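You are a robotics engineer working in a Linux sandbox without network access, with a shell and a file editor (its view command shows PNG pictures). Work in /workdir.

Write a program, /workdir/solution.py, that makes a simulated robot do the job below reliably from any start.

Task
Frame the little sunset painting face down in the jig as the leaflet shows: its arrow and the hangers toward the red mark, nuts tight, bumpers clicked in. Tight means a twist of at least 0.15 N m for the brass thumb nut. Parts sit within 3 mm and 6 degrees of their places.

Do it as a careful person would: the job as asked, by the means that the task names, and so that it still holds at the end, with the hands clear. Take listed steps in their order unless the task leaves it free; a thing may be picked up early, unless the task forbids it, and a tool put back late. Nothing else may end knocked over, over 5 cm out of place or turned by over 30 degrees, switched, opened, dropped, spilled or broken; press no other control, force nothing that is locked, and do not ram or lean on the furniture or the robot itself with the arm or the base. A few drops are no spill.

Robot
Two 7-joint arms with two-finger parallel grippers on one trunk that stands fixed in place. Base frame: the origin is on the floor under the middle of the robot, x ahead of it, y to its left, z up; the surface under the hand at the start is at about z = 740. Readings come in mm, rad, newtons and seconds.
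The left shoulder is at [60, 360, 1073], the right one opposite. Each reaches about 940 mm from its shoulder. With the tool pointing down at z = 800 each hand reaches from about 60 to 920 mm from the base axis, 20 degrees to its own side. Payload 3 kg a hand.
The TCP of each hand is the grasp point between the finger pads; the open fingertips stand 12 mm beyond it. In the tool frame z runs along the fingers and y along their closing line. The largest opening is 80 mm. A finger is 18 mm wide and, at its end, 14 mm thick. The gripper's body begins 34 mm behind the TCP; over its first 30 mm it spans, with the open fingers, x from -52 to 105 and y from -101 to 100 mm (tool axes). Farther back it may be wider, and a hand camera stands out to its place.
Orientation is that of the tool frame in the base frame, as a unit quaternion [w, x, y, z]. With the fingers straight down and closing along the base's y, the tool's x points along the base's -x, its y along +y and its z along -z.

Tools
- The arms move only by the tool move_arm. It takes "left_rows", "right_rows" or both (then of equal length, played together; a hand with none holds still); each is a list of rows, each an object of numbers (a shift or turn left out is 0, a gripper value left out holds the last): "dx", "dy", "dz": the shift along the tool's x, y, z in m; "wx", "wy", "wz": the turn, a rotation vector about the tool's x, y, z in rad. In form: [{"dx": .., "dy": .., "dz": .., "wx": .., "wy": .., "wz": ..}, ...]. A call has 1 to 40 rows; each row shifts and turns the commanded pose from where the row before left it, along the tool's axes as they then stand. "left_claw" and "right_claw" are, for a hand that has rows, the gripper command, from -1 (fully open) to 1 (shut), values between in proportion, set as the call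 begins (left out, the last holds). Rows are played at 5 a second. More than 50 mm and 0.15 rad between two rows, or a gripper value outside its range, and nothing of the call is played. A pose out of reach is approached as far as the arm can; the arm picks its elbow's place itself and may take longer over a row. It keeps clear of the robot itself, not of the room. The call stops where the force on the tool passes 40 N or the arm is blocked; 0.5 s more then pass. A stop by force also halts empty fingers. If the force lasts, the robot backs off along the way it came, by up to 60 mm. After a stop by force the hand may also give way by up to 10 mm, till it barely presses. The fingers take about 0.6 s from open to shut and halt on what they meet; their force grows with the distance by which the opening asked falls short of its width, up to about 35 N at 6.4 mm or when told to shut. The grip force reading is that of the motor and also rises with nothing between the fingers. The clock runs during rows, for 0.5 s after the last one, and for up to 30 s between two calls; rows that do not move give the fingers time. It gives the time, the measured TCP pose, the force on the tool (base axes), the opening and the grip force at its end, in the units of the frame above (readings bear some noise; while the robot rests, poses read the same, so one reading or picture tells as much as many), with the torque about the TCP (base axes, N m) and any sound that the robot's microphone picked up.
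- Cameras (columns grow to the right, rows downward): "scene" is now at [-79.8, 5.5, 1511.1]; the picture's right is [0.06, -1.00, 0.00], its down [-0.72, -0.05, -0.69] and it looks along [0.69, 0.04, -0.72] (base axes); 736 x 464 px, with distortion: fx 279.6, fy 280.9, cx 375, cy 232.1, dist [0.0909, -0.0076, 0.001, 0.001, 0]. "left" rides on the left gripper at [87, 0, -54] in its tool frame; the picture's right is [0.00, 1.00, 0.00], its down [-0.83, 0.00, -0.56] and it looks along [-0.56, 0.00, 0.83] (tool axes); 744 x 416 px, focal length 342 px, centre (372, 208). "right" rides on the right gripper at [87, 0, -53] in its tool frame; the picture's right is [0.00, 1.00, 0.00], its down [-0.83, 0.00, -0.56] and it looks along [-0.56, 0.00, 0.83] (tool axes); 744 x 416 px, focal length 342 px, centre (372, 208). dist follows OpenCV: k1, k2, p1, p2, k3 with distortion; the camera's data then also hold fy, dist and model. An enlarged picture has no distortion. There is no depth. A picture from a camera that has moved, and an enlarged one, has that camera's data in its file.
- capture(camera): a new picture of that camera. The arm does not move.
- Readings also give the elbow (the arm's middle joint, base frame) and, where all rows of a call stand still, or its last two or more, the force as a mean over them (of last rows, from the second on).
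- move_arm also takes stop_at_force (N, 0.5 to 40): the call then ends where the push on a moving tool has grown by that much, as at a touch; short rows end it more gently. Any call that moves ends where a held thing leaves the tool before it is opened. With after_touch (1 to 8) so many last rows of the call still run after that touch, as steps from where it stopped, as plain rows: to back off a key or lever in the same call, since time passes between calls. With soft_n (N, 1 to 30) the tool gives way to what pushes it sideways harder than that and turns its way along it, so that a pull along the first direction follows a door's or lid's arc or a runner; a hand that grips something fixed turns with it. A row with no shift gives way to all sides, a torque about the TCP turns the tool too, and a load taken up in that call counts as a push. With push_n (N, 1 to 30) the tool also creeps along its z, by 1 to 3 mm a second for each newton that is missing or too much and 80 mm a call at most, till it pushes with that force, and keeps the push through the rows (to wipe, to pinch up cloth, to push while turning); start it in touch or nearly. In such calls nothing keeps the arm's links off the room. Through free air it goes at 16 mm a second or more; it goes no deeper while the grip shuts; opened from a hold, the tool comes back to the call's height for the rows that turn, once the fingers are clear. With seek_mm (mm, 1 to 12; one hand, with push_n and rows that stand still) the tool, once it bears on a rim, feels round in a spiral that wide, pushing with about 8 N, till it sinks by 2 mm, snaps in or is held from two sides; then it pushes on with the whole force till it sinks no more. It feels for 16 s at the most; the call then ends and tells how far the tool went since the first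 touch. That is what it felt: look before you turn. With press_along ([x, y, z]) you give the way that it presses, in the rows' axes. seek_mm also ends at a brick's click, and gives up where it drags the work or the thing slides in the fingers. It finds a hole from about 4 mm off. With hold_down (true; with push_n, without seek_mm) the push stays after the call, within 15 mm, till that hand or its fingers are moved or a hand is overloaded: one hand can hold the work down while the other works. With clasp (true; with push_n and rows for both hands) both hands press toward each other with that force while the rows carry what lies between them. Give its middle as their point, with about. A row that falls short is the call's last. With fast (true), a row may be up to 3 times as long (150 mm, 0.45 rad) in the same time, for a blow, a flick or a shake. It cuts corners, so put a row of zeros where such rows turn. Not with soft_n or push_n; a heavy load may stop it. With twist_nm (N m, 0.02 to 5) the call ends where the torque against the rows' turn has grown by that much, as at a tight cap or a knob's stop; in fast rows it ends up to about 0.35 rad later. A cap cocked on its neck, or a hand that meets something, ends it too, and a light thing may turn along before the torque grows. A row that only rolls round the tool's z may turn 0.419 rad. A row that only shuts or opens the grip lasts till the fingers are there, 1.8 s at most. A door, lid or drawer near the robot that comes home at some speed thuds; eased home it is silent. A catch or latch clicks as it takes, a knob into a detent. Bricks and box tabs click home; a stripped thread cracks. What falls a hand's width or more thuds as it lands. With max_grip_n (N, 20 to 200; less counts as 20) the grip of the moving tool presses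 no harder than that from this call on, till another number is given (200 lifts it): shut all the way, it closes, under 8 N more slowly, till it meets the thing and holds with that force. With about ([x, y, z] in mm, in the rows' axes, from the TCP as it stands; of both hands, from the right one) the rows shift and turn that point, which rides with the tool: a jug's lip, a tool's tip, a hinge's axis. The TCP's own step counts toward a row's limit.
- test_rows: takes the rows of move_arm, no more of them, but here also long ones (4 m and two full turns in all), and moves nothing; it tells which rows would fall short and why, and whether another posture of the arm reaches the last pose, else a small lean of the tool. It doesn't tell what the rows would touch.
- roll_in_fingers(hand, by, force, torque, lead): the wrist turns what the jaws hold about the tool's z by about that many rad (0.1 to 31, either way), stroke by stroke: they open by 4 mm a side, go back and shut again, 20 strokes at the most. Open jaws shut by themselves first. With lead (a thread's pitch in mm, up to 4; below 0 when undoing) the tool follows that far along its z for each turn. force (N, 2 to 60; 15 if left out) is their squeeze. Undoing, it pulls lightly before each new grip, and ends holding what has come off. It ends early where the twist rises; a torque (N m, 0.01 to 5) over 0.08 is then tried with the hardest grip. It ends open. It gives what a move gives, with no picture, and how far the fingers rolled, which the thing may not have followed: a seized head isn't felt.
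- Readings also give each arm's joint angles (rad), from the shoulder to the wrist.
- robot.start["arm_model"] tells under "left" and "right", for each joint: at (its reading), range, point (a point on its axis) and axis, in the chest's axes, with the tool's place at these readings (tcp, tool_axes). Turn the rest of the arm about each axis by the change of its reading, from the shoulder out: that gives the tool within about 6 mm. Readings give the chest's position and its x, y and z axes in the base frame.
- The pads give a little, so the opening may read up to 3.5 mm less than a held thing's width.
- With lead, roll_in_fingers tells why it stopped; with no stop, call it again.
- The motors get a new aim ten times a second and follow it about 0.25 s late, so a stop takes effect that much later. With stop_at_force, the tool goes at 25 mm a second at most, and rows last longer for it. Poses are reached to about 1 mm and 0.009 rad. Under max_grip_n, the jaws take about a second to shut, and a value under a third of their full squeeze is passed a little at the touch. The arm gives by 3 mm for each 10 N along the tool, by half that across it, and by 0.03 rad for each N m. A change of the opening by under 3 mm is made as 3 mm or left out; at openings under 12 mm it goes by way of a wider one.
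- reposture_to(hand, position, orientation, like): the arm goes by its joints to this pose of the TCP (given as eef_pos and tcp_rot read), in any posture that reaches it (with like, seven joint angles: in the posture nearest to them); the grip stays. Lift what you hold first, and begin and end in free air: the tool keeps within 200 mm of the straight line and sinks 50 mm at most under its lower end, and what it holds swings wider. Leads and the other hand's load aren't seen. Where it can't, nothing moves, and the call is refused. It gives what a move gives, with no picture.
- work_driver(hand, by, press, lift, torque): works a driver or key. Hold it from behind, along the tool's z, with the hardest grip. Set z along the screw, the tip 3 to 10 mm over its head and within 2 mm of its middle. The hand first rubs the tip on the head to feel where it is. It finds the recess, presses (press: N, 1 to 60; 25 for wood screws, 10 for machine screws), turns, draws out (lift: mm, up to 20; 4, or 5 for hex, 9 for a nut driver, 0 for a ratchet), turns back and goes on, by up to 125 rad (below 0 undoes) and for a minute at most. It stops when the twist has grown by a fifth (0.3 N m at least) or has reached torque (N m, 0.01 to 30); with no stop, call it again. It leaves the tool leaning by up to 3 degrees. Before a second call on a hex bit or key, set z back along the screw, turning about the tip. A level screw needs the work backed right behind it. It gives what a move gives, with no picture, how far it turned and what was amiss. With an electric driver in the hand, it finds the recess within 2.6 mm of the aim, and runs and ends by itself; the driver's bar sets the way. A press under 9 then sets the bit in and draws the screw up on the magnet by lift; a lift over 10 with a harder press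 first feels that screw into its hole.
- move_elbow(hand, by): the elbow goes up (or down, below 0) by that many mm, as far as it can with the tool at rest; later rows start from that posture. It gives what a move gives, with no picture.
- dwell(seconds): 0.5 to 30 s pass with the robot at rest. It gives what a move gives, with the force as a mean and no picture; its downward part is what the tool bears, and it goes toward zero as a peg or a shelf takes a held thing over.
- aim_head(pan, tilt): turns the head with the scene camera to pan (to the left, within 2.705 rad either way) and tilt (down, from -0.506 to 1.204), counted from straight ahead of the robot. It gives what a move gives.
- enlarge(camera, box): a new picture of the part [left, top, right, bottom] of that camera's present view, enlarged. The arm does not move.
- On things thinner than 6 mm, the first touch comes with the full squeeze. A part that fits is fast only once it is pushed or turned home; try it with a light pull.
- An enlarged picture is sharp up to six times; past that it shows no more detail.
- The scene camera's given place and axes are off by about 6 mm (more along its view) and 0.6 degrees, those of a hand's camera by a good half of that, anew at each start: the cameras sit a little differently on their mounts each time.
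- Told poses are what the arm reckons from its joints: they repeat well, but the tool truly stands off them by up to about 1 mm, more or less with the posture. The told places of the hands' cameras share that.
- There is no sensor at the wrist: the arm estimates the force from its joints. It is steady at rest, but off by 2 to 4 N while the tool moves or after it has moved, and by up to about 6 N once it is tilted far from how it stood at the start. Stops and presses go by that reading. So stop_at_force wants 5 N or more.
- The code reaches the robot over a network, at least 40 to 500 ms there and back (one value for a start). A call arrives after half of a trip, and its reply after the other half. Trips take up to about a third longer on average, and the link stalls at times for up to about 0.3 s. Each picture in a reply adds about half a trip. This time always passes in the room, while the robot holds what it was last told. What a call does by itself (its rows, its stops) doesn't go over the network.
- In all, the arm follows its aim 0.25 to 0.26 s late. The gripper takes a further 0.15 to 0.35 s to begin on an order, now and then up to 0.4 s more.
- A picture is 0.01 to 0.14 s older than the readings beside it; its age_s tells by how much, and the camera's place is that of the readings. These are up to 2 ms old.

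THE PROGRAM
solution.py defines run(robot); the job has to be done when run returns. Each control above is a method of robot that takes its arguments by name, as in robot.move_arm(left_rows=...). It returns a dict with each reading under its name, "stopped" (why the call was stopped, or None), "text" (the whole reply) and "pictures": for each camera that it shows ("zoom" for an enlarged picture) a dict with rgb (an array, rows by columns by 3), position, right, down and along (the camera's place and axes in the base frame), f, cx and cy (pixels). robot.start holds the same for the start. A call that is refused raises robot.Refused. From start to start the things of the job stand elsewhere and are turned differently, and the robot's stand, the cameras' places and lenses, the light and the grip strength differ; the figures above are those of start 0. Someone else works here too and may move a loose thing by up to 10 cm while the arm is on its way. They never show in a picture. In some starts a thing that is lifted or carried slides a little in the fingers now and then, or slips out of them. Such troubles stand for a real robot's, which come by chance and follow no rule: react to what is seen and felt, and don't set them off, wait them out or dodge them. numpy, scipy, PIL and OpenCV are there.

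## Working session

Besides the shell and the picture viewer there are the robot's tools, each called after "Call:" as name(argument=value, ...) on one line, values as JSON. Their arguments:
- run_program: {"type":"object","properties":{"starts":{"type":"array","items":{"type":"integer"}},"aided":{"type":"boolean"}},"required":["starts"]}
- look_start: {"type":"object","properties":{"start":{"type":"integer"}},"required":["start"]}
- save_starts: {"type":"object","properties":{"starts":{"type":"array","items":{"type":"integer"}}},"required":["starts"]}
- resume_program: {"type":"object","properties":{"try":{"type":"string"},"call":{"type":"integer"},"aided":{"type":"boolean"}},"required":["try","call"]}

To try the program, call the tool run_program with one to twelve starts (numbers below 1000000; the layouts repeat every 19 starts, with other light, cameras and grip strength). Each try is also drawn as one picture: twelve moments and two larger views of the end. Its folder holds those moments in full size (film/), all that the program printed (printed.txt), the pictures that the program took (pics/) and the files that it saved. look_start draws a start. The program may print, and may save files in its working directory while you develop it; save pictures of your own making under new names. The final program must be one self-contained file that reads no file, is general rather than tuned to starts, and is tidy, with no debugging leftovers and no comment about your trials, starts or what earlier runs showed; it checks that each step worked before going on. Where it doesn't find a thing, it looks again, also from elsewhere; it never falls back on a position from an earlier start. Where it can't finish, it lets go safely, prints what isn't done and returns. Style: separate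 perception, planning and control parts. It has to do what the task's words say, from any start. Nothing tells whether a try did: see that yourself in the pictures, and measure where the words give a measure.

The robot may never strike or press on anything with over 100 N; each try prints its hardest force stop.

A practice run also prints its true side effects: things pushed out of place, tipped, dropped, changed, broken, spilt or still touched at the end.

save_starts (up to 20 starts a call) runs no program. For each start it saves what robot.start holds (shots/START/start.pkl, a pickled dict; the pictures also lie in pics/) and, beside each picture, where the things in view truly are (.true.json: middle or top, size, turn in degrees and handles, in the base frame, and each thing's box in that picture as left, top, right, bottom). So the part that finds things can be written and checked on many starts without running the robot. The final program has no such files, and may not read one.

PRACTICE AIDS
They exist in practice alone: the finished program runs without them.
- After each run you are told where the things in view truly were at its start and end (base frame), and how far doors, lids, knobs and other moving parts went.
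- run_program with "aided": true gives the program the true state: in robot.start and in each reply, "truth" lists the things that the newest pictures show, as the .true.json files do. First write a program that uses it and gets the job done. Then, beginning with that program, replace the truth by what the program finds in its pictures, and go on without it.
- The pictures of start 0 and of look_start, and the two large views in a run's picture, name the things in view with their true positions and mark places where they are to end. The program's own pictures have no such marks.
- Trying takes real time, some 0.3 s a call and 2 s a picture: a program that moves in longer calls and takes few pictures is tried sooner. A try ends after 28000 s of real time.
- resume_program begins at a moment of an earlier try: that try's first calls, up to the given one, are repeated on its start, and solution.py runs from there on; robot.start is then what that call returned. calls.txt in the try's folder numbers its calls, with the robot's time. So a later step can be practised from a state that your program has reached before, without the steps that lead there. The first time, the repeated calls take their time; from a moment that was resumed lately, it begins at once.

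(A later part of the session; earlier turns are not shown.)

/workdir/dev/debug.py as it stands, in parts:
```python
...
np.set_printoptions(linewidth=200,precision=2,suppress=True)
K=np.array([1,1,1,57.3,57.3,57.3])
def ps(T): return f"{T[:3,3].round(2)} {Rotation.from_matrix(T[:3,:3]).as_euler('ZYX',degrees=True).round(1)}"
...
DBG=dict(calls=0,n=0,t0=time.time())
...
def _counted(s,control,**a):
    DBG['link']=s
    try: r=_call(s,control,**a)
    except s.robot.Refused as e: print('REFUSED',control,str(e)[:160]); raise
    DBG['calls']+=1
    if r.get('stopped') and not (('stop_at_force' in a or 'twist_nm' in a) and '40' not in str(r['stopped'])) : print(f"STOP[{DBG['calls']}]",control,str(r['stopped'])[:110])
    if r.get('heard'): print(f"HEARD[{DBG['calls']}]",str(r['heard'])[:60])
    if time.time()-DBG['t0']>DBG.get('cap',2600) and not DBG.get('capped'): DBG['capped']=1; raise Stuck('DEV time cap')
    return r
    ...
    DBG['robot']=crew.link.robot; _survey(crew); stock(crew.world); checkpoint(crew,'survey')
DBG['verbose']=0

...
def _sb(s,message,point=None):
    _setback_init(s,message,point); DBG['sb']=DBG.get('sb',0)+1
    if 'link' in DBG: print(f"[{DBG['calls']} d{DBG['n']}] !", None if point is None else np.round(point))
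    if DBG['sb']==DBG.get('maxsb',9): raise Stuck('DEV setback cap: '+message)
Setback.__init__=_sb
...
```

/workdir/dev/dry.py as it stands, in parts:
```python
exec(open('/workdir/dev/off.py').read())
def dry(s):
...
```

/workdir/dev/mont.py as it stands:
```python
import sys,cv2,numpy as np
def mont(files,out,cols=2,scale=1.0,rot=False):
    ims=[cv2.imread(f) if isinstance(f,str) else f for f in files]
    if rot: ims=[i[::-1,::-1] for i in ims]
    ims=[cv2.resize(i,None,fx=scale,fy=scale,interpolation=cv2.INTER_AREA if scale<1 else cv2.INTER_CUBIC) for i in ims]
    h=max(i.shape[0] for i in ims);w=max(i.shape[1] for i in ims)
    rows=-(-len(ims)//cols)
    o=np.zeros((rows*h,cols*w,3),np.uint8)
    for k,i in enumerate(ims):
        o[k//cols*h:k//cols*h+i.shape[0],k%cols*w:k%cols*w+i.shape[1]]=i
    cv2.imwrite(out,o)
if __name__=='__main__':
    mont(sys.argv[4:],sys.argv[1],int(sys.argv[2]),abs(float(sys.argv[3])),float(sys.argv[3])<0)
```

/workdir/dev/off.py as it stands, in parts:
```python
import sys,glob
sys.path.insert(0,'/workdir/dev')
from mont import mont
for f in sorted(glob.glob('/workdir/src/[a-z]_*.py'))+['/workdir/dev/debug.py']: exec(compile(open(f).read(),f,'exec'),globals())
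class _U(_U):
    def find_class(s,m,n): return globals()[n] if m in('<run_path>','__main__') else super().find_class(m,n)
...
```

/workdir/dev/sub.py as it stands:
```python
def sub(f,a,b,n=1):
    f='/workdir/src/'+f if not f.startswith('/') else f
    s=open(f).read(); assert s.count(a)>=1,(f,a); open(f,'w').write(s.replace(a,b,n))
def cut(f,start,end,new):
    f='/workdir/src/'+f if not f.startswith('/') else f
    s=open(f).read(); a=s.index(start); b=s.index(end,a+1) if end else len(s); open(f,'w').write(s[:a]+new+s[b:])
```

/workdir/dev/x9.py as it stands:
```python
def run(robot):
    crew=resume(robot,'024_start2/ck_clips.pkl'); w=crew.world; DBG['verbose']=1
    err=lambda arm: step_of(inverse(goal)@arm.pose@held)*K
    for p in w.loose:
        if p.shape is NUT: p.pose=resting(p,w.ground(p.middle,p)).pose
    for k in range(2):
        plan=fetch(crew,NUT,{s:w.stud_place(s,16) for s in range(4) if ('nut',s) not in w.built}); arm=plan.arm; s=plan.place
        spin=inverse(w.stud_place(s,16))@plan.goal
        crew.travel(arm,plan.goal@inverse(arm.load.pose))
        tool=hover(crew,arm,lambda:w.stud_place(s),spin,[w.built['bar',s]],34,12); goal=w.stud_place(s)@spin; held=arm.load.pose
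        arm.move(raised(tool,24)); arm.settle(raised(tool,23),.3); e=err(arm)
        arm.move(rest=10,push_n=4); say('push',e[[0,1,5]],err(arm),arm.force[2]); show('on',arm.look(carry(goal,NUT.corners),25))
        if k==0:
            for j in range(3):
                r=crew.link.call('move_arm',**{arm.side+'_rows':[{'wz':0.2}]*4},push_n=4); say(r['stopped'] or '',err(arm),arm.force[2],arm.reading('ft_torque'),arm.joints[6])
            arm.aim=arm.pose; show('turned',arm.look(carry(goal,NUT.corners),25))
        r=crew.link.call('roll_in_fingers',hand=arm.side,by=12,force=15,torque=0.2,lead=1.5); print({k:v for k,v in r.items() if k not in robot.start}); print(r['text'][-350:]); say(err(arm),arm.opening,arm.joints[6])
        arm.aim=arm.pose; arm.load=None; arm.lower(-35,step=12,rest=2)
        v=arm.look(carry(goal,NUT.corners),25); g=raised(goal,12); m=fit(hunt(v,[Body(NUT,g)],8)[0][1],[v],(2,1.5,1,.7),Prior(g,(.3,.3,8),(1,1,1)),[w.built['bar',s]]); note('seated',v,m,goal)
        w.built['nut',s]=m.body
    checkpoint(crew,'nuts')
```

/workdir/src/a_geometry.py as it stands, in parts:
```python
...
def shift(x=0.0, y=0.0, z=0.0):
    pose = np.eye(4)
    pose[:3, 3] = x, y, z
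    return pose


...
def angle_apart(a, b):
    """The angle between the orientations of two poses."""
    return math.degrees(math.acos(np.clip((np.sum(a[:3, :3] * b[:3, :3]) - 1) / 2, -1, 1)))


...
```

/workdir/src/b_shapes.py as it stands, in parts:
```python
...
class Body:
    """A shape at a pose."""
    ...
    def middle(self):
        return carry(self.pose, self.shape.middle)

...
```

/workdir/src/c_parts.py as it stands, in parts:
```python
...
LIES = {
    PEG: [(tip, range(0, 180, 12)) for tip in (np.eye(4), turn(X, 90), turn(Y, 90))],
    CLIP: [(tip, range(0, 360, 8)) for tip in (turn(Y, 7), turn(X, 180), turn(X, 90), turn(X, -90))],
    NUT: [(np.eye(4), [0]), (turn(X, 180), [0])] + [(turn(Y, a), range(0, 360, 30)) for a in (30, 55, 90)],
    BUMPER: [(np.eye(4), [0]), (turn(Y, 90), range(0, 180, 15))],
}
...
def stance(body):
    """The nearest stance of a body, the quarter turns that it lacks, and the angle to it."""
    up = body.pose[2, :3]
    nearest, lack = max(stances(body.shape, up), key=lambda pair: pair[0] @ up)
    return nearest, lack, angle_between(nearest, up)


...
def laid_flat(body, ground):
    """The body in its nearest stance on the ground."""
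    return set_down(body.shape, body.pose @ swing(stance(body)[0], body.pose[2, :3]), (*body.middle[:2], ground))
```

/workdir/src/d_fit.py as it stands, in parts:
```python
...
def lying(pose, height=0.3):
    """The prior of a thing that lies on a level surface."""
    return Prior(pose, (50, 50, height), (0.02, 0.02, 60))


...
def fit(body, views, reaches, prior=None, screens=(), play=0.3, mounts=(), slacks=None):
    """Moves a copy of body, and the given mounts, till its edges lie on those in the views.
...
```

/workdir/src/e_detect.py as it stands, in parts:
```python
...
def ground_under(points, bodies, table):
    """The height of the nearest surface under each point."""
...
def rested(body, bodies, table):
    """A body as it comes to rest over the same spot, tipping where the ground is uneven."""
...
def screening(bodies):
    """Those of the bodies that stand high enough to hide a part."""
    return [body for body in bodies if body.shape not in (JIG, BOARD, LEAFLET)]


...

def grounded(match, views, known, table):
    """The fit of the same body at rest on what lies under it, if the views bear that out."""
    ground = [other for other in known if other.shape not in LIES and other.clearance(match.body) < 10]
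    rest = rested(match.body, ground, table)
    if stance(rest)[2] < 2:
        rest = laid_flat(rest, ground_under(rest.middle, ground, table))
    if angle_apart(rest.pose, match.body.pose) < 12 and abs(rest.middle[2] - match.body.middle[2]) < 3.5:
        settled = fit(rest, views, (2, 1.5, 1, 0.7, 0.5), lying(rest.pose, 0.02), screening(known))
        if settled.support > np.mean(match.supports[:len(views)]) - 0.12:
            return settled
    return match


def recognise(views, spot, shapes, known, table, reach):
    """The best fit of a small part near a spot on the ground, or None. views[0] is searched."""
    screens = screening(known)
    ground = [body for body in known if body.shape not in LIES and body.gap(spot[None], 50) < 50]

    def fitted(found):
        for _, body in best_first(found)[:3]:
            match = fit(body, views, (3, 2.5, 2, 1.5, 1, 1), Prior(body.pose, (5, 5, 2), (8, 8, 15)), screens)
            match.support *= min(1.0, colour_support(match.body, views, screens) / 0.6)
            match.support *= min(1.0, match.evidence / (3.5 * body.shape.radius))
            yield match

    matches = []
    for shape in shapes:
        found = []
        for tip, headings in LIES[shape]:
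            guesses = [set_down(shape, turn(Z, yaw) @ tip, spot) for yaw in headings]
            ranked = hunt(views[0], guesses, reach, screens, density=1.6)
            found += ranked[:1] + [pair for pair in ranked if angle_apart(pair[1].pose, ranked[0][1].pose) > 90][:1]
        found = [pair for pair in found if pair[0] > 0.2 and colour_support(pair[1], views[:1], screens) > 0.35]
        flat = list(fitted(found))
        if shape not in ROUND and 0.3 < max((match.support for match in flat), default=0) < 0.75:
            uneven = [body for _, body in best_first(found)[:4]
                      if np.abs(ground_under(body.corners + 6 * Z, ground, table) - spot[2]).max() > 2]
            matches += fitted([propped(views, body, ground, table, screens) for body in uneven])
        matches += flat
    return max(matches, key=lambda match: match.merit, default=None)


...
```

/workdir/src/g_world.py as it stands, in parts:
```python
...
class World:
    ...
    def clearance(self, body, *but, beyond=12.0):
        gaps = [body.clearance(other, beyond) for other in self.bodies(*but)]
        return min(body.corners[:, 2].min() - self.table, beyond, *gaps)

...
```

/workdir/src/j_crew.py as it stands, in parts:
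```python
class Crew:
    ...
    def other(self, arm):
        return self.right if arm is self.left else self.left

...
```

```bash
cd /workdir; cat src/i_*.py src/j_*.py src/k_*.py
```

```text
# =============================================================================
# Control: the robot and its arms.
# =============================================================================

class Link:
    """The robot with its newest readings."""

    def __init__(self, robot):
        self.robot = robot
        self.readings = dict(robot.start)
        self.sounds = []

    def call(self, control, **arguments):
        reply = getattr(self.robot, control)(**arguments)
        self.readings.update(reply)
        self.sounds += [reply["heard"]] if reply.get("heard") else []
        return reply


class Arm:
    """One arm with its gripper and camera."""

    ROW_MM, ROW_DEGREES = 45.0, 8.0
    STICKING = np.array([1, 1, 1, 1, 4, 4, 5]) * 1e-3  # about how far each joint lags by friction, in rad
    settled = False

    def __init__(self, link, side):
        self.link, self.side = link, side
        start = link.readings
        self.chain = Chain(start["arm_model"][side], from_axes(*start["chest axes"], start["chest position"]))
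        self.mount = Mount()
        self.lens = start["pictures"][side]
        self.bias = np.zeros(3)  # from the told place of the tool to where its camera finds it
        self.aim = self.pose     # the pose last commanded
        self.load = None         # the thing held, with its pose in the tool's frame
        self.parked = False
        self.mishaps = []        # the poses of grips that came to nothing

    def reading(self, name):
        return np.array(self.link.readings[f"{self.side}_{name}"])

    @property
    def pose(self):
        pose = shift(*self.reading("eef_pos") + self.bias)
        pose[:3, :3] = Rotation.from_quat(np.roll(self.reading("tcp_rot"), -1)).as_matrix()
        return pose

    @property
    def joints(self):
        return self.reading("joint angles")

    @property
    def opening(self):
        return float(self.reading("grip_width"))

    @property
    def force(self):
        return self.reading("wrist_force")

    @property
    def twist(self):
        """The torque against a clockwise turn of the tool when it points down."""
        return float(self.reading("ft_torque")[2])

    def rows_through(self, poses, step):
        rows, last = [], self.aim
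        for pose in poses:
            whole = step_of(inverse(last) @ pose)
            count = max(1, math.ceil(max(np.linalg.norm(whole[:3]) / step,
                                         math.degrees(np.linalg.norm(whole[3:])) / self.ROW_DEGREES) - 1e-6))
            stops = [last @ nudge(whole * k / count) for k in range(count + 1)]
            rows += [step_of(inverse(a) @ b) for a, b in zip(stops, stops[1:])]
            last = pose
        names, scales = ("dx", "dy", "dz", "wx", "wy", "wz"), (1e-3,) * 3 + (1,) * 3
        return [dict(zip(names, (row * scales).tolist())) for row in rows]

    def move(self, *poses, step=ROW_MM, opening=None, rest=0, **options):
        """Goes straight through poses and stands still for some rows. Returns why it was stopped, or None."""
        rows = self.rows_through(poses, step) + [{"dz": 0.0}] * rest
        if opening is not None:
            options[f"{self.side}_claw"] = float(np.clip(1 - opening / 40, -1, 1))
        stopped = None
        while rows and not stopped:
            stopped = self.link.call("move_arm", **{f"{self.side}_rows": rows[:40]}, **options)["stopped"]
            rows = rows[40:]
        self.aim = poses[-1] if poses else self.aim
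        if stopped or "push_n" in options or distance(self.aim, self.pose) > 6 or angle_apart(self.aim, self.pose) > 3:
            self.aim = self.pose
        self.check_hold(stopped)
        return stopped

    def check_hold(self, stopped):
        """Notices when the load has left the fingers."""
        if self.load and stopped:
            self.link.call("dwell", seconds=1.0)
        if self.load and self.opening < 2.5:
            lost, self.load = Body(self.load.shape, self.pose @ self.load.pose), None
            raise Setback(f"the {NAMES[lost.shape]} slipped out of the fingers", lost.middle)

    def correct_load(self, height):
        """Takes note that the load hangs higher than thought, as a touch has shown."""
        self.load.pose = inverse(self.pose) @ raised(self.pose @ self.load.pose, np.clip(height, -4, 4))

    def let_go(self, spare=8.0):
        """Opens the fingers a little. Returns the body that they held."""
        body, self.load = Body(self.load.shape, self.pose @ self.load.pose), None
        self.move(rest=1, opening=self.opening + 1 + spare)
        return body

    def swing_to(self, joints, pose=None, splits=2):
        """Goes to a posture, in several legs if the robot refuses to in one. Returns whether it got there."""
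        pose = self.chain.forward(joints)[0][0] if pose is None else pose
        quaternion = np.roll(Rotation.from_matrix(pose[:3, :3]).as_quat(), 1)
        try:
            reply = self.link.call("reposture_to", hand=self.side, position=(pose[:3, 3] - self.bias).tolist(),
                                   orientation=quaternion.tolist(), like=joints.tolist())
        except self.link.robot.Refused:
            return (splits > 0 and self.swing_to((self.joints + joints) / 2, None, splits - 1)
                    and self.swing_to(joints, pose, splits - 1))
        self.aim, self.settled = self.pose, False
        self.check_hold(reply["stopped"])
        return not reply["stopped"] and distance(self.aim, pose) < 10

    def settle(self, pose, within=0.25, rounds=4):
        """Goes to a pose as exactly as it can. A dying wiggle frees the joints from their friction."""
        _, points, axes = self.chain.forward(self.joints)
        slopes = np.c_[np.cross(axes[0], self.pose[:3, 3] - points[0]) / 300, axes[0]].T
        swings = np.array(list(itertools.product((-1, 1), repeat=7))) * self.STICKING
        own = swings @ (np.linalg.pinv(slopes) @ slopes)
        twist = slopes @ own[np.argmax(np.min(np.abs(own) / self.STICKING, axis=1))]
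        twist = (twist.reshape(2, 3) * [[300], [1]] @ pose[:3, :3]).ravel()
        aim = pose @ inverse(self.pose) @ self.aim if self.settled else pose
        for _ in range(rounds):
            self.move(aim, *(aim @ nudge(twist * 2.5 * (-0.8) ** k) for k in range(10)), aim, rest=1)
            error = step_of(inverse(self.pose) @ pose)
            if np.linalg.norm((pose[:3, :3] @ error[:3])[:2]) < within and np.linalg.norm(error[3:]) < within / 50:
                break
            aim = self.aim @ nudge(error * (1, 1, 1, 0.6, 0.6, 0.6))
        self.settled = True

    def lower(self, depth, **options):
        """Goes straight down from where the tool was last told to be."""
        return self.move(raised(self.aim, -depth), **options)

    def roll(self, angle, step=0.4, rest=0, **options):
        """Turns the tool about its z by an angle in rad. Returns why it was stopped, or None."""
        count = max(1, math.ceil(abs(angle) / step))
        rows = [{"wz": angle / count}] * count + [{"wz": 0.0}] * rest
        stopped = self.link.call("move_arm", **{f"{self.side}_rows": rows}, **options)["stopped"]
        self.aim = self.pose if stopped else self.aim @ turn(Z, math.degrees(angle))
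        return stopped

    def roll_room(self):
        """How far the wrist can roll backward and forward, in rad."""
        sense = np.sign(self.chain.forward(self.joints)[2][0, 6] @ self.pose[:3, 2])
        return np.sort(sense * (self.chain.limits[6] - self.joints[6]))

    def feel_down(self, level):
        """Goes down to a height in short stages. Returns whether it got there without meeting anything."""
        while self.pose[2, 3] > level + 0.7:
            stopped = self.lower(min(2.5, self.pose[2, 3] - level), step=1.5, rest=1)
            if stopped or self.pose[2, 3] - self.aim[2, 3] > 2.2:
                return False
        return True

    def press(self, force, rest=3, **options):
        """Creeps straight down till the tool pushes with a force."""
        return self.move(rest=rest, push_n=force, press_along=(-self.pose[2, :3]).tolist(), **options)

    def look(self, points=None, margin=0.0):
        """A picture from the hand's camera: all of it, or enlarged to show points with a margin in mm."""
        if points is None:
            picture = self.link.call("capture", camera=self.side)["pictures"][self.side]
        else:
            picture = self.link.call("enlarge", camera=self.side, box=self.box(points, margin))["pictures"]["zoom"]
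        view = View(picture, self.mount, self.opening)
        change = view.tool[:3, 3] - self.pose[:3, 3]
        self.bias, self.aim = self.bias + change, shift(*change) @ self.aim
        return view

    def box(self, points, margin):
        size = np.array(self.lens["rgb"].shape[1::-1], float)
        local = carry(inverse(self.pose @ inverse(self.mount.tool) @ self.mount.correction), points)
        scale = self.lens["f"] / np.maximum(local[:, 2:], 20)
        pixels = local[:, :2] * scale + (self.lens["cx"], self.lens["cy"])
        low, high = np.clip([(pixels - margin * scale).min(0), (pixels + margin * scale).max(0)], 0, size)
        half = size * np.clip(np.max((high - low) / size), 1 / 6, 1) / 2
        middle = np.clip((low + high) / 2, half, size - half)
        return np.clip([middle - half, middle + half], 0, size).ravel().tolist()


class Crew:
    """Both arms, and how they get about over the table."""

    CRUISE = 135.0  # the tool's height over the table between two places

    def __init__(self, robot):
        self.link = Link(robot)
        self.arms = self.left, self.right = [Arm(self.link, side) for side in ("left", "right")]
        self.world = None

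    def other(self, arm):
        return self.right if arm is self.left else self.left

    def cruising(self, pose):
        """The pose over this one at the height for travel."""
        return pose if self.world is None else raised(pose, max(0.0, self.world.table + self.CRUISE - pose[2, 3]))

    def rise(self, arm):
        if distance(self.cruising(arm.pose), arm.pose) > 10:
            arm.move(self.cruising(arm.pose))

    def park(self, arm):
        if not arm.parked:
            self.swing(arm, shift(*arm.chain.points[0] * (1, 1.45, 1) + (270, 0, -20)) @ DOWN)
            arm.parked = True

    def travel(self, arm, pose, alone=True):
        """Takes the tool to the travel height over a pose, in the posture that suits that pose."""
        if alone:
            self.park(self.other(arm))
        arm.parked = False
        self.swing(arm, pose)

    def swing(self, arm, pose):
        target = self.cruising(pose)
        joints, strain = arm.chain.solve([pose, target])
        followed, reached = arm.chain.follow(target[None], joints[0], rounds=12)
        joints = followed[0] if reached[0] and np.isfinite(strain[0]) else joints[1]
        if distance(arm.pose, target) < 1 and angle_apart(arm.pose, target) < 1:
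            return
        self.rise(arm)
        if self.free_swing(arm, joints) and arm.swing_to(joints, target):
            return
        for wrist in (arm.joints[6], joints[6]):
            arm.swing_to(np.r_[(arm.joints[0] + joints[0]) / 2, -0.15, 0, 2.2, 0, 0.8, wrist])
        if not arm.swing_to(joints, target):
            raise Setback(f"the {arm.side} arm does not get where it should")

    def free_swing(self, arm, joints):
        """Whether the hand and its load stay clear of everything while the joints run to these angles."""
        if self.world is None:
            return True
        riders = [Body(PALM, np.eye(4)), Body(finger_shape(round(arm.opening)), np.eye(4))]
        riders += [arm.load] if arm.load else []
        tools = arm.chain.forward(np.linspace(arm.joints, joints, 16))[0]
        gaps = [min(self.world.clearance(Body(rider.shape, tool @ rider.pose), beyond=25) for rider in riders)
                for tool in tools]
        return min(gaps) >= min(gaps[0], gaps[-1], 25) - 3

    def view_of(self, arms, target, span, ways):
        """Takes one of the arms to look at a target. Returns the arm, or None if neither can."""
        arm, tool = plan_sight(self.world, arms, target, span, ways)
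        if arm:
            try:
                self.travel(arm, tool)
            except Setback:
                return self.view_of([other for other in arms if other is not arm], target, span, ways)
            arm.move(tool, rest=2)
        return arm


# =============================================================================
# Control: looking about.
# =============================================================================

def spot_jig(crew):
    """Looks for the jig from one place after another. Returns the view that shows it."""
    height = 750.0
    for arm, x, y, span, yaw in ((crew.left, 600, 100, 470, 0), (crew.right, 550, -100, 470, 0),
                                 (crew.left, 650, 250, 420, 180), (crew.right, 650, -250, 420, 180),
                                 (crew.left, 500, 400, 420, 0), (crew.right, 500, -400, 420, 0)):
        if crew.view_of([arm], (x, y, height), span, [(yaw, lean, abs(lean - 15) / 10) for lean in range(-25, 36, 10)]):
            view = arm.look()
            jig = find_jig(view, height)
            if jig:
                crew.world = World(jig)
                return view
    raise Setback("the jig is nowhere to be seen")


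def survey(crew):
    """Finds the jig, calibrates both cameras on it, and finds the other things."""
    tops, slants, fingers = [], [spot_jig(crew)], []
    world, jig = crew.world, crew.world.jig
    crew.view_of([crew.left], carry(jig.pose, (310, 0, 50)), 420, slanting(0, 45))
    behind = crew.left.look()
    for arm, rows, sides in ((crew.left, (60, 400), ((-90, 35), (-25, 45))),
                             (crew.right, (-180, -420), ((90, 40), (25, 45)))):
        for x, y, yaw in ((-80, rows[0], 0), (-80, rows[1], 0), (100, rows[1], 180), (100, rows[0], 180)):
            if crew.view_of([arm], carry(jig.pose, (x, y, -7)), 330, from_above(yaw)):
                tops.append(arm.look())
        fingers.append(arm.look(carry(arm.pose, box_corners((-9, 9), (-56, 56), (-8, 11)))))
        for yaw, lean in sides:
            if crew.view_of([arm], jig.pose[:3, 3], 290, slanting(yaw, lean)):
                slants.append(arm.look())
    jig.pose = calibrate(jig, tops + slants).body.pose
    for view in fingers:
        calibrate_fingers(view)
    world.fixtures += filter(None, [find_leaflet(behind, jig), find_easel_kit(tops, jig)])
    take_stock(world, tops + slants, world.about_jig)
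    world.span_table()
    settle_doubts(crew, LIES)


def take_stock(world, views, wanted):
    """Brings what is known of the loose things up to date at the places that are wanted."""
    for part in [part for part in world.loose if wanted(part.middle)]:
        screens = world.screens(part)
        showing = views_of(part.middle + 0.3 * Z * np.ptp(part.corners[:, 2]), views, screens)
        prior = Prior(part.pose, (2, 2, 1), (2, 2, 4))
        if not part.certain or showing and fit(part, showing, (2, 1.5, 1), prior, screens).support < 0.45:
            world.loose.remove(part)
    painting = world.missing(PAINTING) and find_painting(views, world.table)
    if painting:
        rack = set_down(RACK, turn(Z, heading(painting.pose[:3, 0])), (*painting.pose[:2, 3], world.table))
        world.fixtures = [body for body in world.fixtures if body.shape is not RACK] + [rack]
        world.loose.append(Part(PAINTING, painting.pose))
    if not any(body.shape is BOARD for body in world.fixtures):
        world.fixtures += filter(None, [find_board(views, world.table, [world.jig, *world.screens()])])
    if any(world.missing(shape) for shape in BARS):
        for match in find_bars(views, world.table, [body for body in world.bodies() if body.shape is not LEAFLET]):
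            if world.missing(match.body.shape) > 0:
                world.loose.append(Part(match.body.shape, match.body.pose, max(match.support, 0.6)))
    if any(world.missing(shape) > 0 for shape in LIES):
        for match in find_small(views, world.bodies(), world.table, wanted):
            support = match.support if world.missing(match.body.shape) > 0 else min(match.support, 0.5)
            world.loose.append(Part(match.body.shape, match.body.pose, support,
                                    views_of(match.body.middle - 6 * Z, views, world.screens(), 3)))


def rescan(crew, point, radius=165.0, yaws=(0, 180)):
    """Looks over the surroundings of a point again, from two sides."""
    world, views = crew.world, []
    point = np.r_[point[:2], ground_under(point, world.bodies(), world.table)]
    for yaw in yaws:
        arm = crew.view_of(crew.arms, point, 140 + 1.15 * radius, from_above(yaw))
        if arm:
            arm.move(rest=1, opening=80)
            views.append(arm.look(point[None], radius + 20))
            show("rescan", views[-1])
    take_stock(world, views, lambda spot: np.linalg.norm((spot - point)[:2]) < radius)
    adopt(world, views)


def settle_doubts(crew, shapes):
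    """Looks closely at what might be missing parts of these kinds."""
    world = crew.world
    while True:
        doubts = [part for part in world.loose if not part.certain and part.shape in shapes and world.missing(part.shape) > 0]
        if not doubts:
            return
        point = max(doubts, key=lambda part: part.support).middle
        rescan(crew, point, 30.0)
        world.loose = [part for part in world.loose if part.certain or np.linalg.norm((part.middle - point)[:2]) > 30]


def search(crew, shape):
    """Looks for a missing part over the whole work place, and again from other sides. Returns whether one turned up."""
    world, missing = crew.world, crew.world.missing(shape)
    settle_doubts(crew, [shape])
    points = [carry(world.jig.pose, (x, y, 0)) for y in (-200, 0, -400, 200, 420) for x in (-90, 110)]
    for yaws, point in itertools.product(((40, 220), (-70, 110)), points):
        if world.missing(shape) < missing:
            break
        rescan(crew, point, 160.0, yaws)
        settle_doubts(crew, [shape])
    return world.missing(shape) < missing


def examine(world, arm, part, thorough=False):
    """Looks closely at a loose part and brings its pose up to date."""
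    view = arm.look(part.corners, 20 if thorough else 14)
    earlier = part.views if stance(part)[2] > 3 else []
    match = refit([view, *earlier], part, world.bodies(part), world.table, thorough)
    note("examine", view, match, part.pose)
    if match.support < 0.5:
        world.loose.remove(part)
        raise Setback(f"the {NAMES[part.shape]} is not where it was", part.middle)
    part.pose, part.support, part.views = match.body.pose, max(match.support, 0.6), [view, *earlier[:2]]


def check_load(arm, view):
    """Finds how the held part truly sits in the fingers."""
    guess = Body(arm.load.shape, view.tool @ arm.load.pose)
    tilt = 0.1 if guess.shape in ROUND else 1.0
    prior = Prior(guess.pose, (1.5, 0.1, 0.02), (0.1, tilt, 0.5), view.tool[:3, :3])
    match = fit(guess, [view], (2, 1.5, 1, 0.7, 0.5, 0.4), prior, play=0.01)
    note("load", view, match, guess.pose)
    arm.load = Body(guess.shape, inverse(view.tool) @ alike(match.body, guess.pose))


def sight_hosts(world, view, place, screens):
    """Brings the bars round a place up to date, as they show from this posture of the arm."""
    for host in world.hosts(place):
        match = sighted(view, host, [*screens, *world.screens(host)])
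        note("sighted", view, match, host.pose)
        host.pose = match.body.pose


def found_in(world, views, place, body, height=0.0):
    """The body as it shows in a place, about so high over it, or None if it is not there."""
    goal = alike(Body(body.shape, world.goal(place)), body.pose)
    screens = world.screens(body)
    if body.shape in LIES and not coloured_top(Body(body.shape, goal), views, [each for each in screens if each.shape not in BARS]):
        return None
    if body.shape is PEG:
        return Body(PEG, goal)
    play, about = (0.3, (0.5, 0.5, 2)) if body.shape in PROUD else (1.0, (1, 1, 4))
    matches = [sighted(views[0], Body(body.shape, raised(goal, height + more)), screens, (play, play, 3), about)
               for more in ((0, 3, 6) if body.shape in PROUD else (0,))]
    match = max(matches, key=lambda match: match.merit)
    note("seated", views[0], match, goal)
    return match.body if match.support > 0.45 and world.sits(match.body, place) else None


def adopt(world, views):
    """Counts the parts that are due, and show in their places, as built in."""
    shape, places = world.step() or (None, ())
    for place in places:
        body = Body(shape, world.goal(place))
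        showing = views_of(body.middle, views, [each for each in world.screens() if each.shape not in BARS])
        there = [part for part in world.loose if part.overlaps(body) or body.overlaps(part)]
        if shape in LIES:
            wrong = [part for part in there if part.certain and not world.sits(part, place)]
            body = showing and not wrong and found_in(world, showing, place, body)
        else:
            body = next((Body(shape, part.pose) for part in there if part.shape is shape and world.sits(part, place)), None)
        if body:
            world.loose = [part for part in world.loose if part not in there]
            world.built[place] = body


def sight_part(world, arm, place, height=0.0):
    """Looks at the part in a place, which should stand about so high over it. Returns how high it does."""
    body = world.built.pop(place)
    world.fast.discard(place)
    view = arm.look(body.corners, 22)
    sight_hosts(world, view, place, [body])
    found = found_in(world, [view], place, body, height)
    if found is None:
        raise Setback(f"the {NAMES[body.shape]} is not in its place", body.middle)
    world.built[place] = found
    return found.pose[2, 3] - world.goal(place)[2, 3]
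```

```bash
cd /workdir; cat src/l_*.py src/m_*.py
```

```text
# =============================================================================
# Control: taking parts, putting them down and building them in.
# =============================================================================

def take(crew, plan):
    """Picks a part up and lifts it clear. Returns False if it lies otherwise than planned for."""
    world, arm, part, grip = crew.world, plan.arm, plan.part, plan.grip
    planned = part.pose
    crew.travel(arm, part.pose @ grip.tool)
    arm.move(rest=1, opening=plan.opening)
    examine(world, arm, part, thorough=True)
    if (distance(part.pose, planned) > 6 or angle_apart(part.pose, planned) > 12
            or not world.admits(raised(part.pose @ grip.tool, 0.5), plan.opening, part)):
        return False
    arm.move(raised(part.pose @ grip.tool, 40), rest=2)
    examine(world, arm, part)
    tool = part.pose @ grip.tool
    drop = tool[2, 3] - arm.pose[2, 3]
    aim = raised(arm.aim, drop) @ inverse(raised(arm.pose, drop)) @ tool
    if arm.move(raised(aim, 25), aim, step=10, stop_at_force=12) and distance(arm.pose, tool) > 2.5:
        raise Setback(f"something is in the way of the {NAMES[part.shape]}", part.middle)
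    offset = (inverse(arm.pose) @ tool)[:3, 3] * (1, 0, 1)
    arm.move(rest=1, opening=0)
    say("closed", arm.opening, grip.width, offset)
    if abs(arm.opening + 1.2 - grip.width) > 3:
        arm.move(rest=1, opening=plan.opening)
        raise Setback(f"the fingers missed the {NAMES[part.shape]}", part.middle)
    world.loose.remove(part)
    arm.load = Body(part.shape, shift(*offset) @ inverse(grip.tool))
    arm.lower(-40, step=20, rest=1)
    check_load(arm, arm.look(carry(arm.pose, arm.load.corners), 6))
    return True


def put_down(crew, plan):
    """Sets the load down at a free spot, and looks how it has come to lie."""
    world, arm, part = crew.world, plan.arm, plan.part
    tool = plan.goal @ plan.grip.tool
    crew.travel(arm, tool)
    arm.move(raised(tool, 25))
    arm.move(tool, step=5, stop_at_force=12, rest=1)
    body = arm.let_go(10)
    part.pose, part.views = laid_flat(body, ground_under(body.middle, world.bodies(), world.table)).pose, []
    world.loose.append(part)
    arm.move(raised(arm.aim, 40), raised(placed(swing(tool[:3, 2], -Z) @ tool, tool[:3, 3]), 90), rest=2)
    examine(world, arm, part, thorough=True)


def drag(crew, plan):
    """Sets the shut fingertips on a part and draws it along."""
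    world, arm, part, planned = crew.world, plan.arm, plan.part, plan.part.pose
    crew.travel(arm, plan.tool)
    arm.move(rest=1, opening=30)
    examine(world, arm, part, thorough=True)
    if distance(part.pose, planned) > 4 or angle_apart(part.pose, planned) > 12:
        return
    tool = shift(*(part.pose - planned)[:3, 3]) @ plan.tool
    arm.mishaps.append(tool)
    arm.move(raised(tool, 25), opening=0, rest=2)
    arm.move(raised(tool, 6), step=10, rest=1)
    arm.lower(9, step=2, stop_at_force=6)
    say("touch", arm.pose[2, 3] - tool[2, 3], arm.force)
    pressed = raised(arm.pose, -2)
    arm.move(pressed, pressed, shift(*plan.way) @ pressed, step=4, rest=1, stop_at_force=22)
    say("dragged", arm.pose[:3, 3] - tool[:3, 3], plan.way, arm.force)
    moved = Body(part.shape, shift(*(arm.pose - tool)[:2, 3]) @ part.pose)
    part.pose, part.views = laid_flat(moved, ground_under(moved.middle, world.bodies(part), world.table)).pose, []
    arm.lower(-80, step=20, rest=1)
    arm.move(rest=1, opening=30)
    examine(world, arm, part, thorough=True)


def hover(crew, plan, height):
    """Holds the load over its place and looks at both. Returns the tool's pose for that place."""
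    world, arm = crew.world, plan.arm
    spin = inverse(world.goal(plan.place)) @ plan.goal
    arm.move(raised(plan.goal, height) @ inverse(arm.load.pose), rest=2)
    corners = arm.load.shape.corners
    view = arm.look(np.vstack([carry(arm.pose @ arm.load.pose, corners), carry(raised(plan.goal, 6), corners)]), 14)
    check_load(arm, view)
    sight_hosts(world, view, plan.place, [Body(arm.load.shape, view.tool @ arm.load.pose)])
    plan.goal = world.goal(plan.place) @ spin
    return plan.goal @ inverse(arm.load.pose)


TIGHT = 0.17  # N m that a nut has to show, a little more than is asked
# For each kind of part, heights over its place: where it meets the rim, where it is surely in, where it is let go.
ENTRIES = {PEG: (13.0, 9.0, 7.0), PAINTING: (16.4, 12.0, -0.5), CLIP: (20.0, 14.5, 1.0),
           NUT: (14.3, 9.5, 6.5), BUMPER: (HOLE_DEPTH, 4.5, 3.0)}


def enter(crew, plan):
    """Brings the load into its pocket or hole, or onto its stud."""
    arm, shape = plan.arm, plan.part.shape
    rim, inside, release = ENTRIES[shape]
    crew.travel(arm, plan.goal @ inverse(arm.load.pose))
    for attempt in range(5):
        tool = hover(crew, plan, rim + 15)
        arm.move(raised(tool, rim + 4))
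        arm.settle(raised(tool, rim + 3))
        e0 = step_of(inverse(plan.goal) @ arm.pose @ arm.load.pose) * K
        entered = arm.feel_down(tool[2, 3] + inside)
        touched = arm.pose[2, 3] - tool[2, 3]
        say("enter", entered, e0[[0, 1, 5]], touched, arm.force[2])
        if not entered and attempt >= (2 if shape is PEG else 0):
            arm.press(6, seek_mm=3)
            entered = arm.pose[2, 3] - tool[2, 3] < inside + 1.5
            say("seek", entered, step_of(inverse(plan.goal) @ arm.pose @ arm.load.pose) * K)
        if entered:
            arm.feel_down(tool[2, 3] + release)
            return
        arm.correct_load(rim - touched)
    raise Setback(f"the {NAMES[shape]} does not go into its place")


def clicks_home(arm):
    """Presses harder and harder till there is a snap. Returns whether there was one."""
    arm.link.sounds.clear()
    for force in (14, 21, 28):
        arm.press(force, rest=8)
        say("press", force, arm.force[2], arm.pose[2, 3], *arm.link.sounds)
        if any("snap" in sound or "click" in sound for sound in arm.link.sounds):
            return True
    return False


def seat(crew, plan):
    """Builds in a part other than a bar, and looks whether it is in its place."""
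    world, arm, place, shape = crew.world, plan.arm, plan.place, plan.part.shape
    enter(crew, plan)
    clicked = shape is BUMPER and clicks_home(arm)
    if shape is BUMPER:
        arm.lower(-2)
    arm.let_go()
    world.built[place] = Body(shape, plan.goal)
    arm.lower(-60 if shape is PAINTING else -35, step=12, rest=2)
    height = sight_part(world, arm, place, 2.0 * (shape is NUT))
    say("seated", height)
    if clicked:
        world.fast.add(place)


def seat_bar(crew, plan):
    """Lays a bar into the jig and slides it against the blocks."""
    world, arm, shape = crew.world, plan.arm, plan.part.shape

    def jig_shift(view, bar):
        """How the jig seems displaced from this posture of the arm."""
        return sighted(view, world.jig, [bar, *world.bodies(world.jig)]).body.pose @ inverse(world.jig.pose)

    crew.travel(arm, plan.goal @ inverse(arm.load.pose))
    for _ in range(3):
        arm.move(raised(plan.goal, 35) @ inverse(arm.load.pose), rest=2)
        view = arm.look()
        check_load(arm, view)
        tool = jig_shift(view, Body(shape, view.tool @ arm.load.pose)) @ plan.goal @ inverse(arm.load.pose)
        arm.move(raised(tool, 25))
        arm.settle(raised(tool, 24))
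        arm.lower(arm.pose[2, 3] - tool[2, 3] + 1.5, step=3, stop_at_force=12)
        height = arm.pose[2, 3] - tool[2, 3]
        say("down", height, arm.force)
        if height < 2.0:
            break
        arm.correct_load(-height)
    else:
        raise Setback(f"the {NAMES[shape]} does not go down into the jig")
    arm.move(shift(*-2 * plan.goal[:3, 1]) @ arm.aim, step=1, rest=1)
    arm.let_go(10)
    arm.lower(-45, step=15, rest=2)
    view = arm.look()
    local = jig_shift(view, Body(shape, plan.goal))
    match = sighted(view, Body(shape, local @ plan.goal), world.bodies(), about=(0.02, 0.02, 1))
    note("seated", view, match, local @ plan.goal)
    pose = inverse(local) @ match.body.pose
    say("result", match.support, step_of(inverse(plan.goal) @ pose) * K)
    if match.support < 0.5:
        raise Setback(f"the {NAMES[shape]} is not in its place", plan.goal[:3, 3])
    if distance(pose, plan.goal) < 1.6 and angle_apart(pose, plan.goal) < 1:
        world.built[plan.place] = Body(shape, pose)
    else:
        world.loose.append(Part(shape, pose))


def carry_out(crew, plan):
    """Takes a part where a plan says. If it does not go in there, it goes back where it lay."""
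    if isinstance(plan, Drag):
        return drag(crew, plan)
    try:
        if take(crew, plan):
            (put_down if plan.place is None else seat_bar if plan.part.shape in BARS else seat)(crew, plan)
    except Setback:
        plan.part.failures += 1
        plan.arm.mishaps.append(plan.part.pose @ plan.grip.tool)
        if plan.arm.load:
            plan.goal = plan.part.pose
            put_down(crew, plan)
        raise


def press_home(crew, place):
    """Presses on a peg or a bumper with the tips of the shut fingers."""
    world, body = crew.world, crew.world.built[place]
    arm, tool = plan_upright(world, crew.arms, body.middle + (body.shape.high[2] + FINGER_TIP) * Z, 0, body)
    crew.travel(arm, tool)
    arm.move(raised(tool, 30), opening=0)
    arm.move(raised(tool, 3), step=10)
    if body.shape is PEG:
        arm.press(25, rest=8)
    clicked = body.shape is BUMPER and clicks_home(arm)
    height = arm.pose[2, 3] - (world.goal(place)[2, 3] + body.shape.high[2] + FINGER_TIP)
    say("pressed", height)
    arm.lower(-35, step=12)
    arm.move(rest=2, opening=40)
    sight_part(world, arm, place)
    if height > 1.8 and not clicked:
        del world.built[place]
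        raise Setback(f"the {NAMES[body.shape]} does not go home", body.middle)
    world.fast.add(place)


def square_clip(crew, side):
    """Turns a clip square to its bar, by shutting the fingers on its long end."""
    world, place = crew.world, ("clip", side)
    tools = [world.goal(place) @ grip.tool for grip in grips_from_above((21, 0, 1.5), (0, 180), 14)]
    costs = np.array([arm.chain.solve(tools)[1] for arm in crew.arms]) + [angle_between(tool[:3, 2], -Z) for tool in tools]
    a, t = np.unravel_index(costs.argmin(), costs.shape)
    arm, tool = crew.arms[a], tools[t]
    crew.travel(arm, tool)
    arm.move(raised(tool, 25), opening=26)
    arm.move(tool, step=8, stop_at_force=12)
    arm.move(rest=1, opening=0)
    arm.move(rest=1, opening=26)
    arm.lower(-35, step=12)


def tighten(crew, place):
    """Runs a nut down its stud stroke by stroke, and turns on till it holds the twist asked for."""
    world, nut, wide = crew.world, crew.world.built[place], 33.0
    grip = (3.5 + FINGER_TIP) * Z
    arm, tool = plan_upright(world, crew.arms, nut.pose[:3, 3] + grip, wide, nut)

    def come_over():
        crew.travel(arm, tool)
        arm.move(raised(tool, 35), opening=wide, rest=2)
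        return sight_part(world, arm, place, nut.pose[2, 3] - world.goal(place)[2, 3] - 2)

    def take_hold(height):
        arm.roll(arm.roll_room()[0] + 0.35)
        point = world.goal(place)[:3, 3] + grip + max(height, 0) * Z
        arm.move(placed(swing(arm.aim[:3, 2], -Z) @ arm.aim, point), step=12)
        arm.move(rest=1, opening=0)
        if abs(arm.opening - 20) > 3:
            raise Setback("the fingers missed the nut", point)

    height = come_over()
    clip = sighted(arm.look(nut.corners, 30), world.built["clip", place[1]], [nut], (1, 1, 0.02), (0.02, 0.02, 5))
    say("clip", clip.support, angle_apart(clip.body.pose, world.goal(("clip", place[1]))), "nut", height)
    if height > 1.5 and abs(heading((inverse(world.goal(("clip", place[1]))) @ clip.body.pose)[:3, 0])) > 3:
        square_clip(crew, place[1])
        height = come_over()
    for _ in range(math.ceil(max(height, 0) / 0.65) + 2):
        take_hold(height)
        stopped = arm.roll(5.2, twist_nm=0.22)
        arm.move(rest=1, opening=wide)
        height -= 0.65
        if stopped and height < 2:
            break
    take_hold(0)
    twists = []
    for _ in range(14):
        arm.roll(0.1, rest=2)
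        twists.append(arm.twist)
    arm.move(rest=1, opening=wide)
    arm.lower(-35, step=12, rest=2)
    height = sight_part(world, arm, place, -1)
    say("tight", height, max(twists), np.mean(twists))
    if height > 1.5 or max(twists) < TIGHT:
        raise Setback("the nut is not tight yet")
    world.fast.add(place)


def sight_painting(world, arm, painting):
    """Brings the pose of the painting on its rack up to date."""
    view = arm.look()
    match = fit(painting, [view], (4, 3, 2, 1.5, 1), lying(painting.pose, 0.1), world.screens(painting))
    note("hook", view, match, painting.pose)
    say("painting", match.support)
    if match.support < 0.4:
        world.loose.remove(painting)
        raise Setback("the painting is not where it was", painting.middle)
    painting.pose = match.body.pose


def hook_painting(crew, arm, painting, aside):
    """Lifts the painting off its rack by its end."""
    world = crew.world
    crew.travel(arm, raised(hook_path(painting, aside)[0], 60))
    arm.move(rest=1, opening=80)
    for height in (40, 0):
        arm.move(raised(hook_path(painting, aside)[0], height), step=20, rest=2)
        sight_painting(world, arm, painting)
    path = hook_path(painting, aside)
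    if arm.move(*path[:3], step=6, rest=1, stop_at_force=12):
        arm.move(path[1], path[0], step=10)
        raise Setback("something is in the way under the painting", painting.middle)
    arm.move(*path[3:], step=8)
    arm.move(rest=2, opening=0)
    if abs(arm.opening - PAINTING_THICKNESS) > 3:
        arm.move(rest=1, opening=80)
        arm.move(*path[::-1], step=8)
        raise Setback("the fingers missed the painting", painting.middle)
    world.loose.remove(painting)
    arm.load = Body(PAINTING, placed(np.round(inverse(path[-1]) @ painting.pose), (0, 8, 80)))
    arm.load.pose[0, 3] = (inverse(path[-1]) @ painting.pose)[0, 3]
    arm.lower(-120, step=20, rest=1)
    check_load(arm, arm.look())


def hand_over(crew, giver):
    """Turns the painting over and passes it to the other hand. Returns the grip of that hand."""
    taker = crew.other(giver)
    pose, grip = plan_handover(crew.world, giver, taker)
    crew.swing(giver, pose)
    offered = Body(PAINTING, giver.pose @ giver.load.pose)
    crew.travel(taker, offered.pose @ grip.tool @ shift(z=-100), alone=False)
    taker.move(rest=1, opening=40)
    for back in (45, 0):
        view = taker.look()
        match = fit(offered, [view], (6, 4, 3, 2, 1.5, 1, 0.7), Prior(offered.pose, (5, 5, 5), (3, 3, 3)))
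        note("offer", view, match, offered.pose)
        say("offer", match.support, step_of(inverse(offered.pose) @ match.body.pose) * K)
        giver.check_hold(None)
        offered = match.body
        taker.move(offered.pose @ grip.tool @ shift(z=-back), step=15, rest=2)
    offset = (inverse(taker.pose) @ offered.pose @ grip.tool)[:3, 3] * (1, 0, 1)
    taker.move(rest=1, opening=0)
    if abs(taker.opening + 1 - CROSSBAR) > 3:
        taker.move(rest=1, opening=40)
        taker.move(taker.aim @ shift(z=-100))
        return None
    taker.load = Body(PAINTING, shift(*offset) @ inverse(grip.tool))
    giver.let_go(35)
    giver.move(giver.aim @ shift(z=-120), step=25)
    check_load(taker, taker.look())
    return grip


# =============================================================================
# The job.
# =============================================================================

class Stuck(Exception):
    """The job cannot be taken any further."""


def frame_painting(crew, painting):
    """Takes the painting from its rack, turns it over and lays it into the frame."""
    world, place = crew.world, ("painting", 0)
    hook = plan_hook(world, crew.arms, painting)
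    if hook is None:
        raise Setback("no finger gets under the painting", painting.middle)
    giver, aside, in_the_way = hook
    if in_the_way:
        return carry_out(crew, plan_for(world, crew.arms, in_the_way))
    hook_painting(crew, giver, painting, aside)
    grip = next(filter(None, (hand_over(crew, giver) for _ in range(3))), None)
    if grip is None:
        raise Stuck("the other hand cannot take the painting")
    seat(crew, Plan(painting, crew.other(giver), grip, CROSSBAR, place, world.goal(place)))


def advance(crew):
    """Does the next thing that is due. Returns False when nothing is left to do."""
    world, arms = crew.world, crew.arms
    for place, body in world.built.items():
        if body.shape in PROUD and place not in world.fast:
            (tighten if body.shape is NUT else press_home)(crew, place)
            return True
    if world.step() is None:
        return False
    shape, places = world.step()
    known = [part for part in world.loose if part.certain]
    parts = [part for part in known if part.shape is shape]
    strays = [part for part in known if part.shape in LIES and shape not in LIES and world.in_jig(part)]
    if strays:
        carry_out(crew, plan_for(world, arms, strays))
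    elif not parts:
        if not search(crew, shape):
            raise Stuck(f"no {NAMES[shape]} is to be found")
    elif shape is PAINTING and not upright(parts[0]):
        frame_painting(crew, parts[0])
    else:
        carry_out(crew, plan_for(world, arms, parts, places))
    return True


def build(crew):
    """Goes through the leaflet. After a setback it looks again, and goes on from what it finds."""
    setbacks, point = 0, None
    for _ in range(150):
        try:
            if point is not None:
                point, around = None, point
                rescan(crew, around)
            if not advance(crew):
                return
            stage(crew)
        except Setback as setback:
            print(f"Setback: {setback}.")
            setbacks, point = setbacks + 1, setback.point
            if setbacks > 25:
                raise Stuck(setback) from setback
    raise Stuck("it takes too many moves")


def withdraw(crew):
    """Sets down whatever is still held, and takes both hands clear."""
    for arm in crew.arms:
        with contextlib.suppress(Setback, crew.link.robot.Refused):
            if arm.load:
                arm.lower(arm.pose[2, 3] - crew.world.table, step=5, stop_at_force=10)
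                arm.let_go(30)
            crew.park(arm)


def undone(world):
    """What the job still lacks."""
    lacks = [(shape, place, world is not None and place in world.built) for shape, places in STEPS for place in places]
    return [f"{NAMES[shape]} not {'fast' if built else 'in place'}" for shape, place, built in lacks
            if not built or shape in PROUD and place not in world.fast]


def run(robot):
    crew = Crew(robot)
    try:
        survey(crew)
        build(crew)
    except (Setback, Stuck, robot.Refused) as reason:
        print(f"Stopped: {reason}.")
    finally:
        withdraw(crew)
    lacks = undone(crew.world)
    print("Not done: " + ", ".join(lacks) + "." if lacks else "The painting is framed.")
```

```bash
cd /workdir; cat > /tmp/p1.py <<'EOF'
import sys; sys.path.insert(0,'/workdir/dev')
from sub import sub,cut
# harness: log to file
sub('/workdir/dev/debug.py',"K=np.array","""import builtins
def print(*a,**k):
    with open('log.txt','a') as f: builtins.print(*a,file=f,**k)
    if __name__=='__main__' and 'OFFLINE' in globals() or DBG.get('loud') or str(a[0] if a else '').startswith(('Setback','Stopped','Not done','The painting','END')): builtins.print(*a,**k)
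K=np.array""")
sub('/workdir/dev/debug.py',"DBG.get('cap',2600)","DBG.get('cap',5200)")
sub('/workdir/dev/debug.py',"DBG.get('maxsb',9)","DBG.get('maxsb',14)")
sub('/workdir/dev/debug.py',"DBG['verbose']=0","DBG['verbose']=1")
sub('/workdir/dev/off.py',"class _U(_U):","print=builtins.print\nclass _U(_U):")
sub('/workdir/dev/debug.py',"if __name__=='__main__' and 'OFFLINE' in globals() or DBG","if DBG")

cut('e_detect.py','def grounded(','def recognise(','''def grounded(match, views, known, table):
    """The fit of the same body at rest on what lies under it, unless the views show it propped up."""
    ground = [other for other in known if other.shape not in LIES and other.clearance(match.body) < 12]
    body, sight = match.body, match.body.middle - views[0].eye
    for _ in range(2):
        rise = rested(body, ground, table).middle[2] - body.middle[2]
        body = Body(body.shape, shift(*sight * rise / sight[2]) @ body.pose)
    rest = rested(body, ground, table)
    if stance(rest)[2] < 2:
        rest = laid_flat(rest, ground_under(rest.middle, ground, table))
    rise = rest.middle[2] - match.body.middle[2]
    if angle_apart(rest.pose, match.body.pose) < 12 and abs(rise) < 10:
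        settled = fit(rest, views, (2, 1.5, 1, 0.7, 0.5), lying(rest.pose, 0.02), screening(known))
        if rise > 2 or settled.support > np.mean(match.supports[:len(views)]) - 0.12:
            return settled
    return match


''')
EOF
python3 /tmp/p1.py; ls runs/036_start21 | head -30; ls runs/036_start21/*.pkl | wc -l; grep -n "DRAG" runs/036_start*/printed.txt | head -20; df -h /workdir | tail -1; du -sh runs
```

```text
calls.txt
ck_bars.pkl
ck_clips.pkl
ck_painting.pkl
ck_pegs.pkl
ck_survey.pkl
d001_examine_hanger_bar.jpg
d001_examine_hanger_bar.pkl
d002_examine_hanger_bar.jpg
d002_examine_hanger_bar.pkl
d003_load_hanger_bar.jpg
d003_load_hanger_bar.pkl
d004_load_hanger_bar.jpg
d004_load_hanger_bar.pkl
d005_load_hanger_bar.jpg
d005_load_hanger_bar.pkl
d006_load_hanger_bar.jpg
d006_load_hanger_bar.pkl
d007_examine_hanger_bar.jpg
d007_examine_hanger_bar.pkl
d008_examine_hanger_bar.jpg
d008_examine_hanger_bar.pkl
d009_examine_hanger_bar.jpg
d009_examine_hanger_bar.pkl
d010_load_hanger_bar.jpg
d010_load_hanger_bar.pkl
d011_load_hanger_bar.jpg
d011_load_hanger_bar.pkl
d012_load_hanger_bar.jpg
d012_load_hanger_bar.pkl
188
runs/036_start21/printed.txt:124:[925 d174] DRAG nut [ 586. -143.  747.] right lean 0
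runs/036_start21/printed.txt:127:[936 d176] DRAG nut [ 597. -140.  747.] right lean 0
runs/036_start24/printed.txt:5:[62 d4] DRAG clip [643. -45. 755.] right lean 0
runs/036_start24/printed.txt:32:[168 d27] DRAG clip [644. -43. 755.] right lean 0
runs/036_start29/printed.txt:104:[896 d171] DRAG nut [ 574. -189.  748.] right lean 0
runs/036_start32/printed.txt:52:[312 d68] DRAG peg [632.  -7. 747.] left lean 0
runs/036_start32/printed.txt:111:[783 d162] DRAG nut [ 532. -225.  748.] right lean 0
runs/036_start32/printed.txt:114:[792 d164] DRAG nut [ 545. -225.  749.] right lean 0
runs/036_start32/printed.txt:118:[807 d167] DRAG nut [ 554. -211.  748.] right lean 0
runs/036_start32/printed.txt:122:[821 d170] DRAG nut [ 554. -193.  748.] right lean 0
runs/036_start32/printed.txt:126:[835 d173] DRAG nut [ 555. -175.  748.] right lean 0
runs/036_start32/printed.txt:131:[852 d177] DRAG nut [ 555. -156.  749.] right lean 0
runs/036_start32/printed.txt:136:[869 d181] DRAG nut [ 556. -137.  748.] right lean 0
runs/036_start32/printed.txt:142:[895 d187] DRAG nut [ 532. -129.  748.] right lean 0
runs/036_start32/printed.txt:149:[923 d193] DRAG nut [ 532. -131.  748.] right lean 0
runs/036_start32/printed.txt:153:[938 d196] DRAG nut [ 551. -130.  745.] right lean 0
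runs/036_start32/printed.txt:157:[952 d199] DRAG nut [ 552. -112.  747.] right lean 0
runs/036_start32/printed.txt:161:[966 d202] DRAG nut [552. -94. 748.] right lean 0
runs/036_start32/printed.txt:164:[976 d204] DRAG nut [568. -58. 746.] right lean 0
runs/036_start32/printed.txt:167:[987 d206] DRAG nut [562. -51. 747.] right lean 0
/dev/vda        252G  4.7G   77G   6% /
3.1G	runs
```

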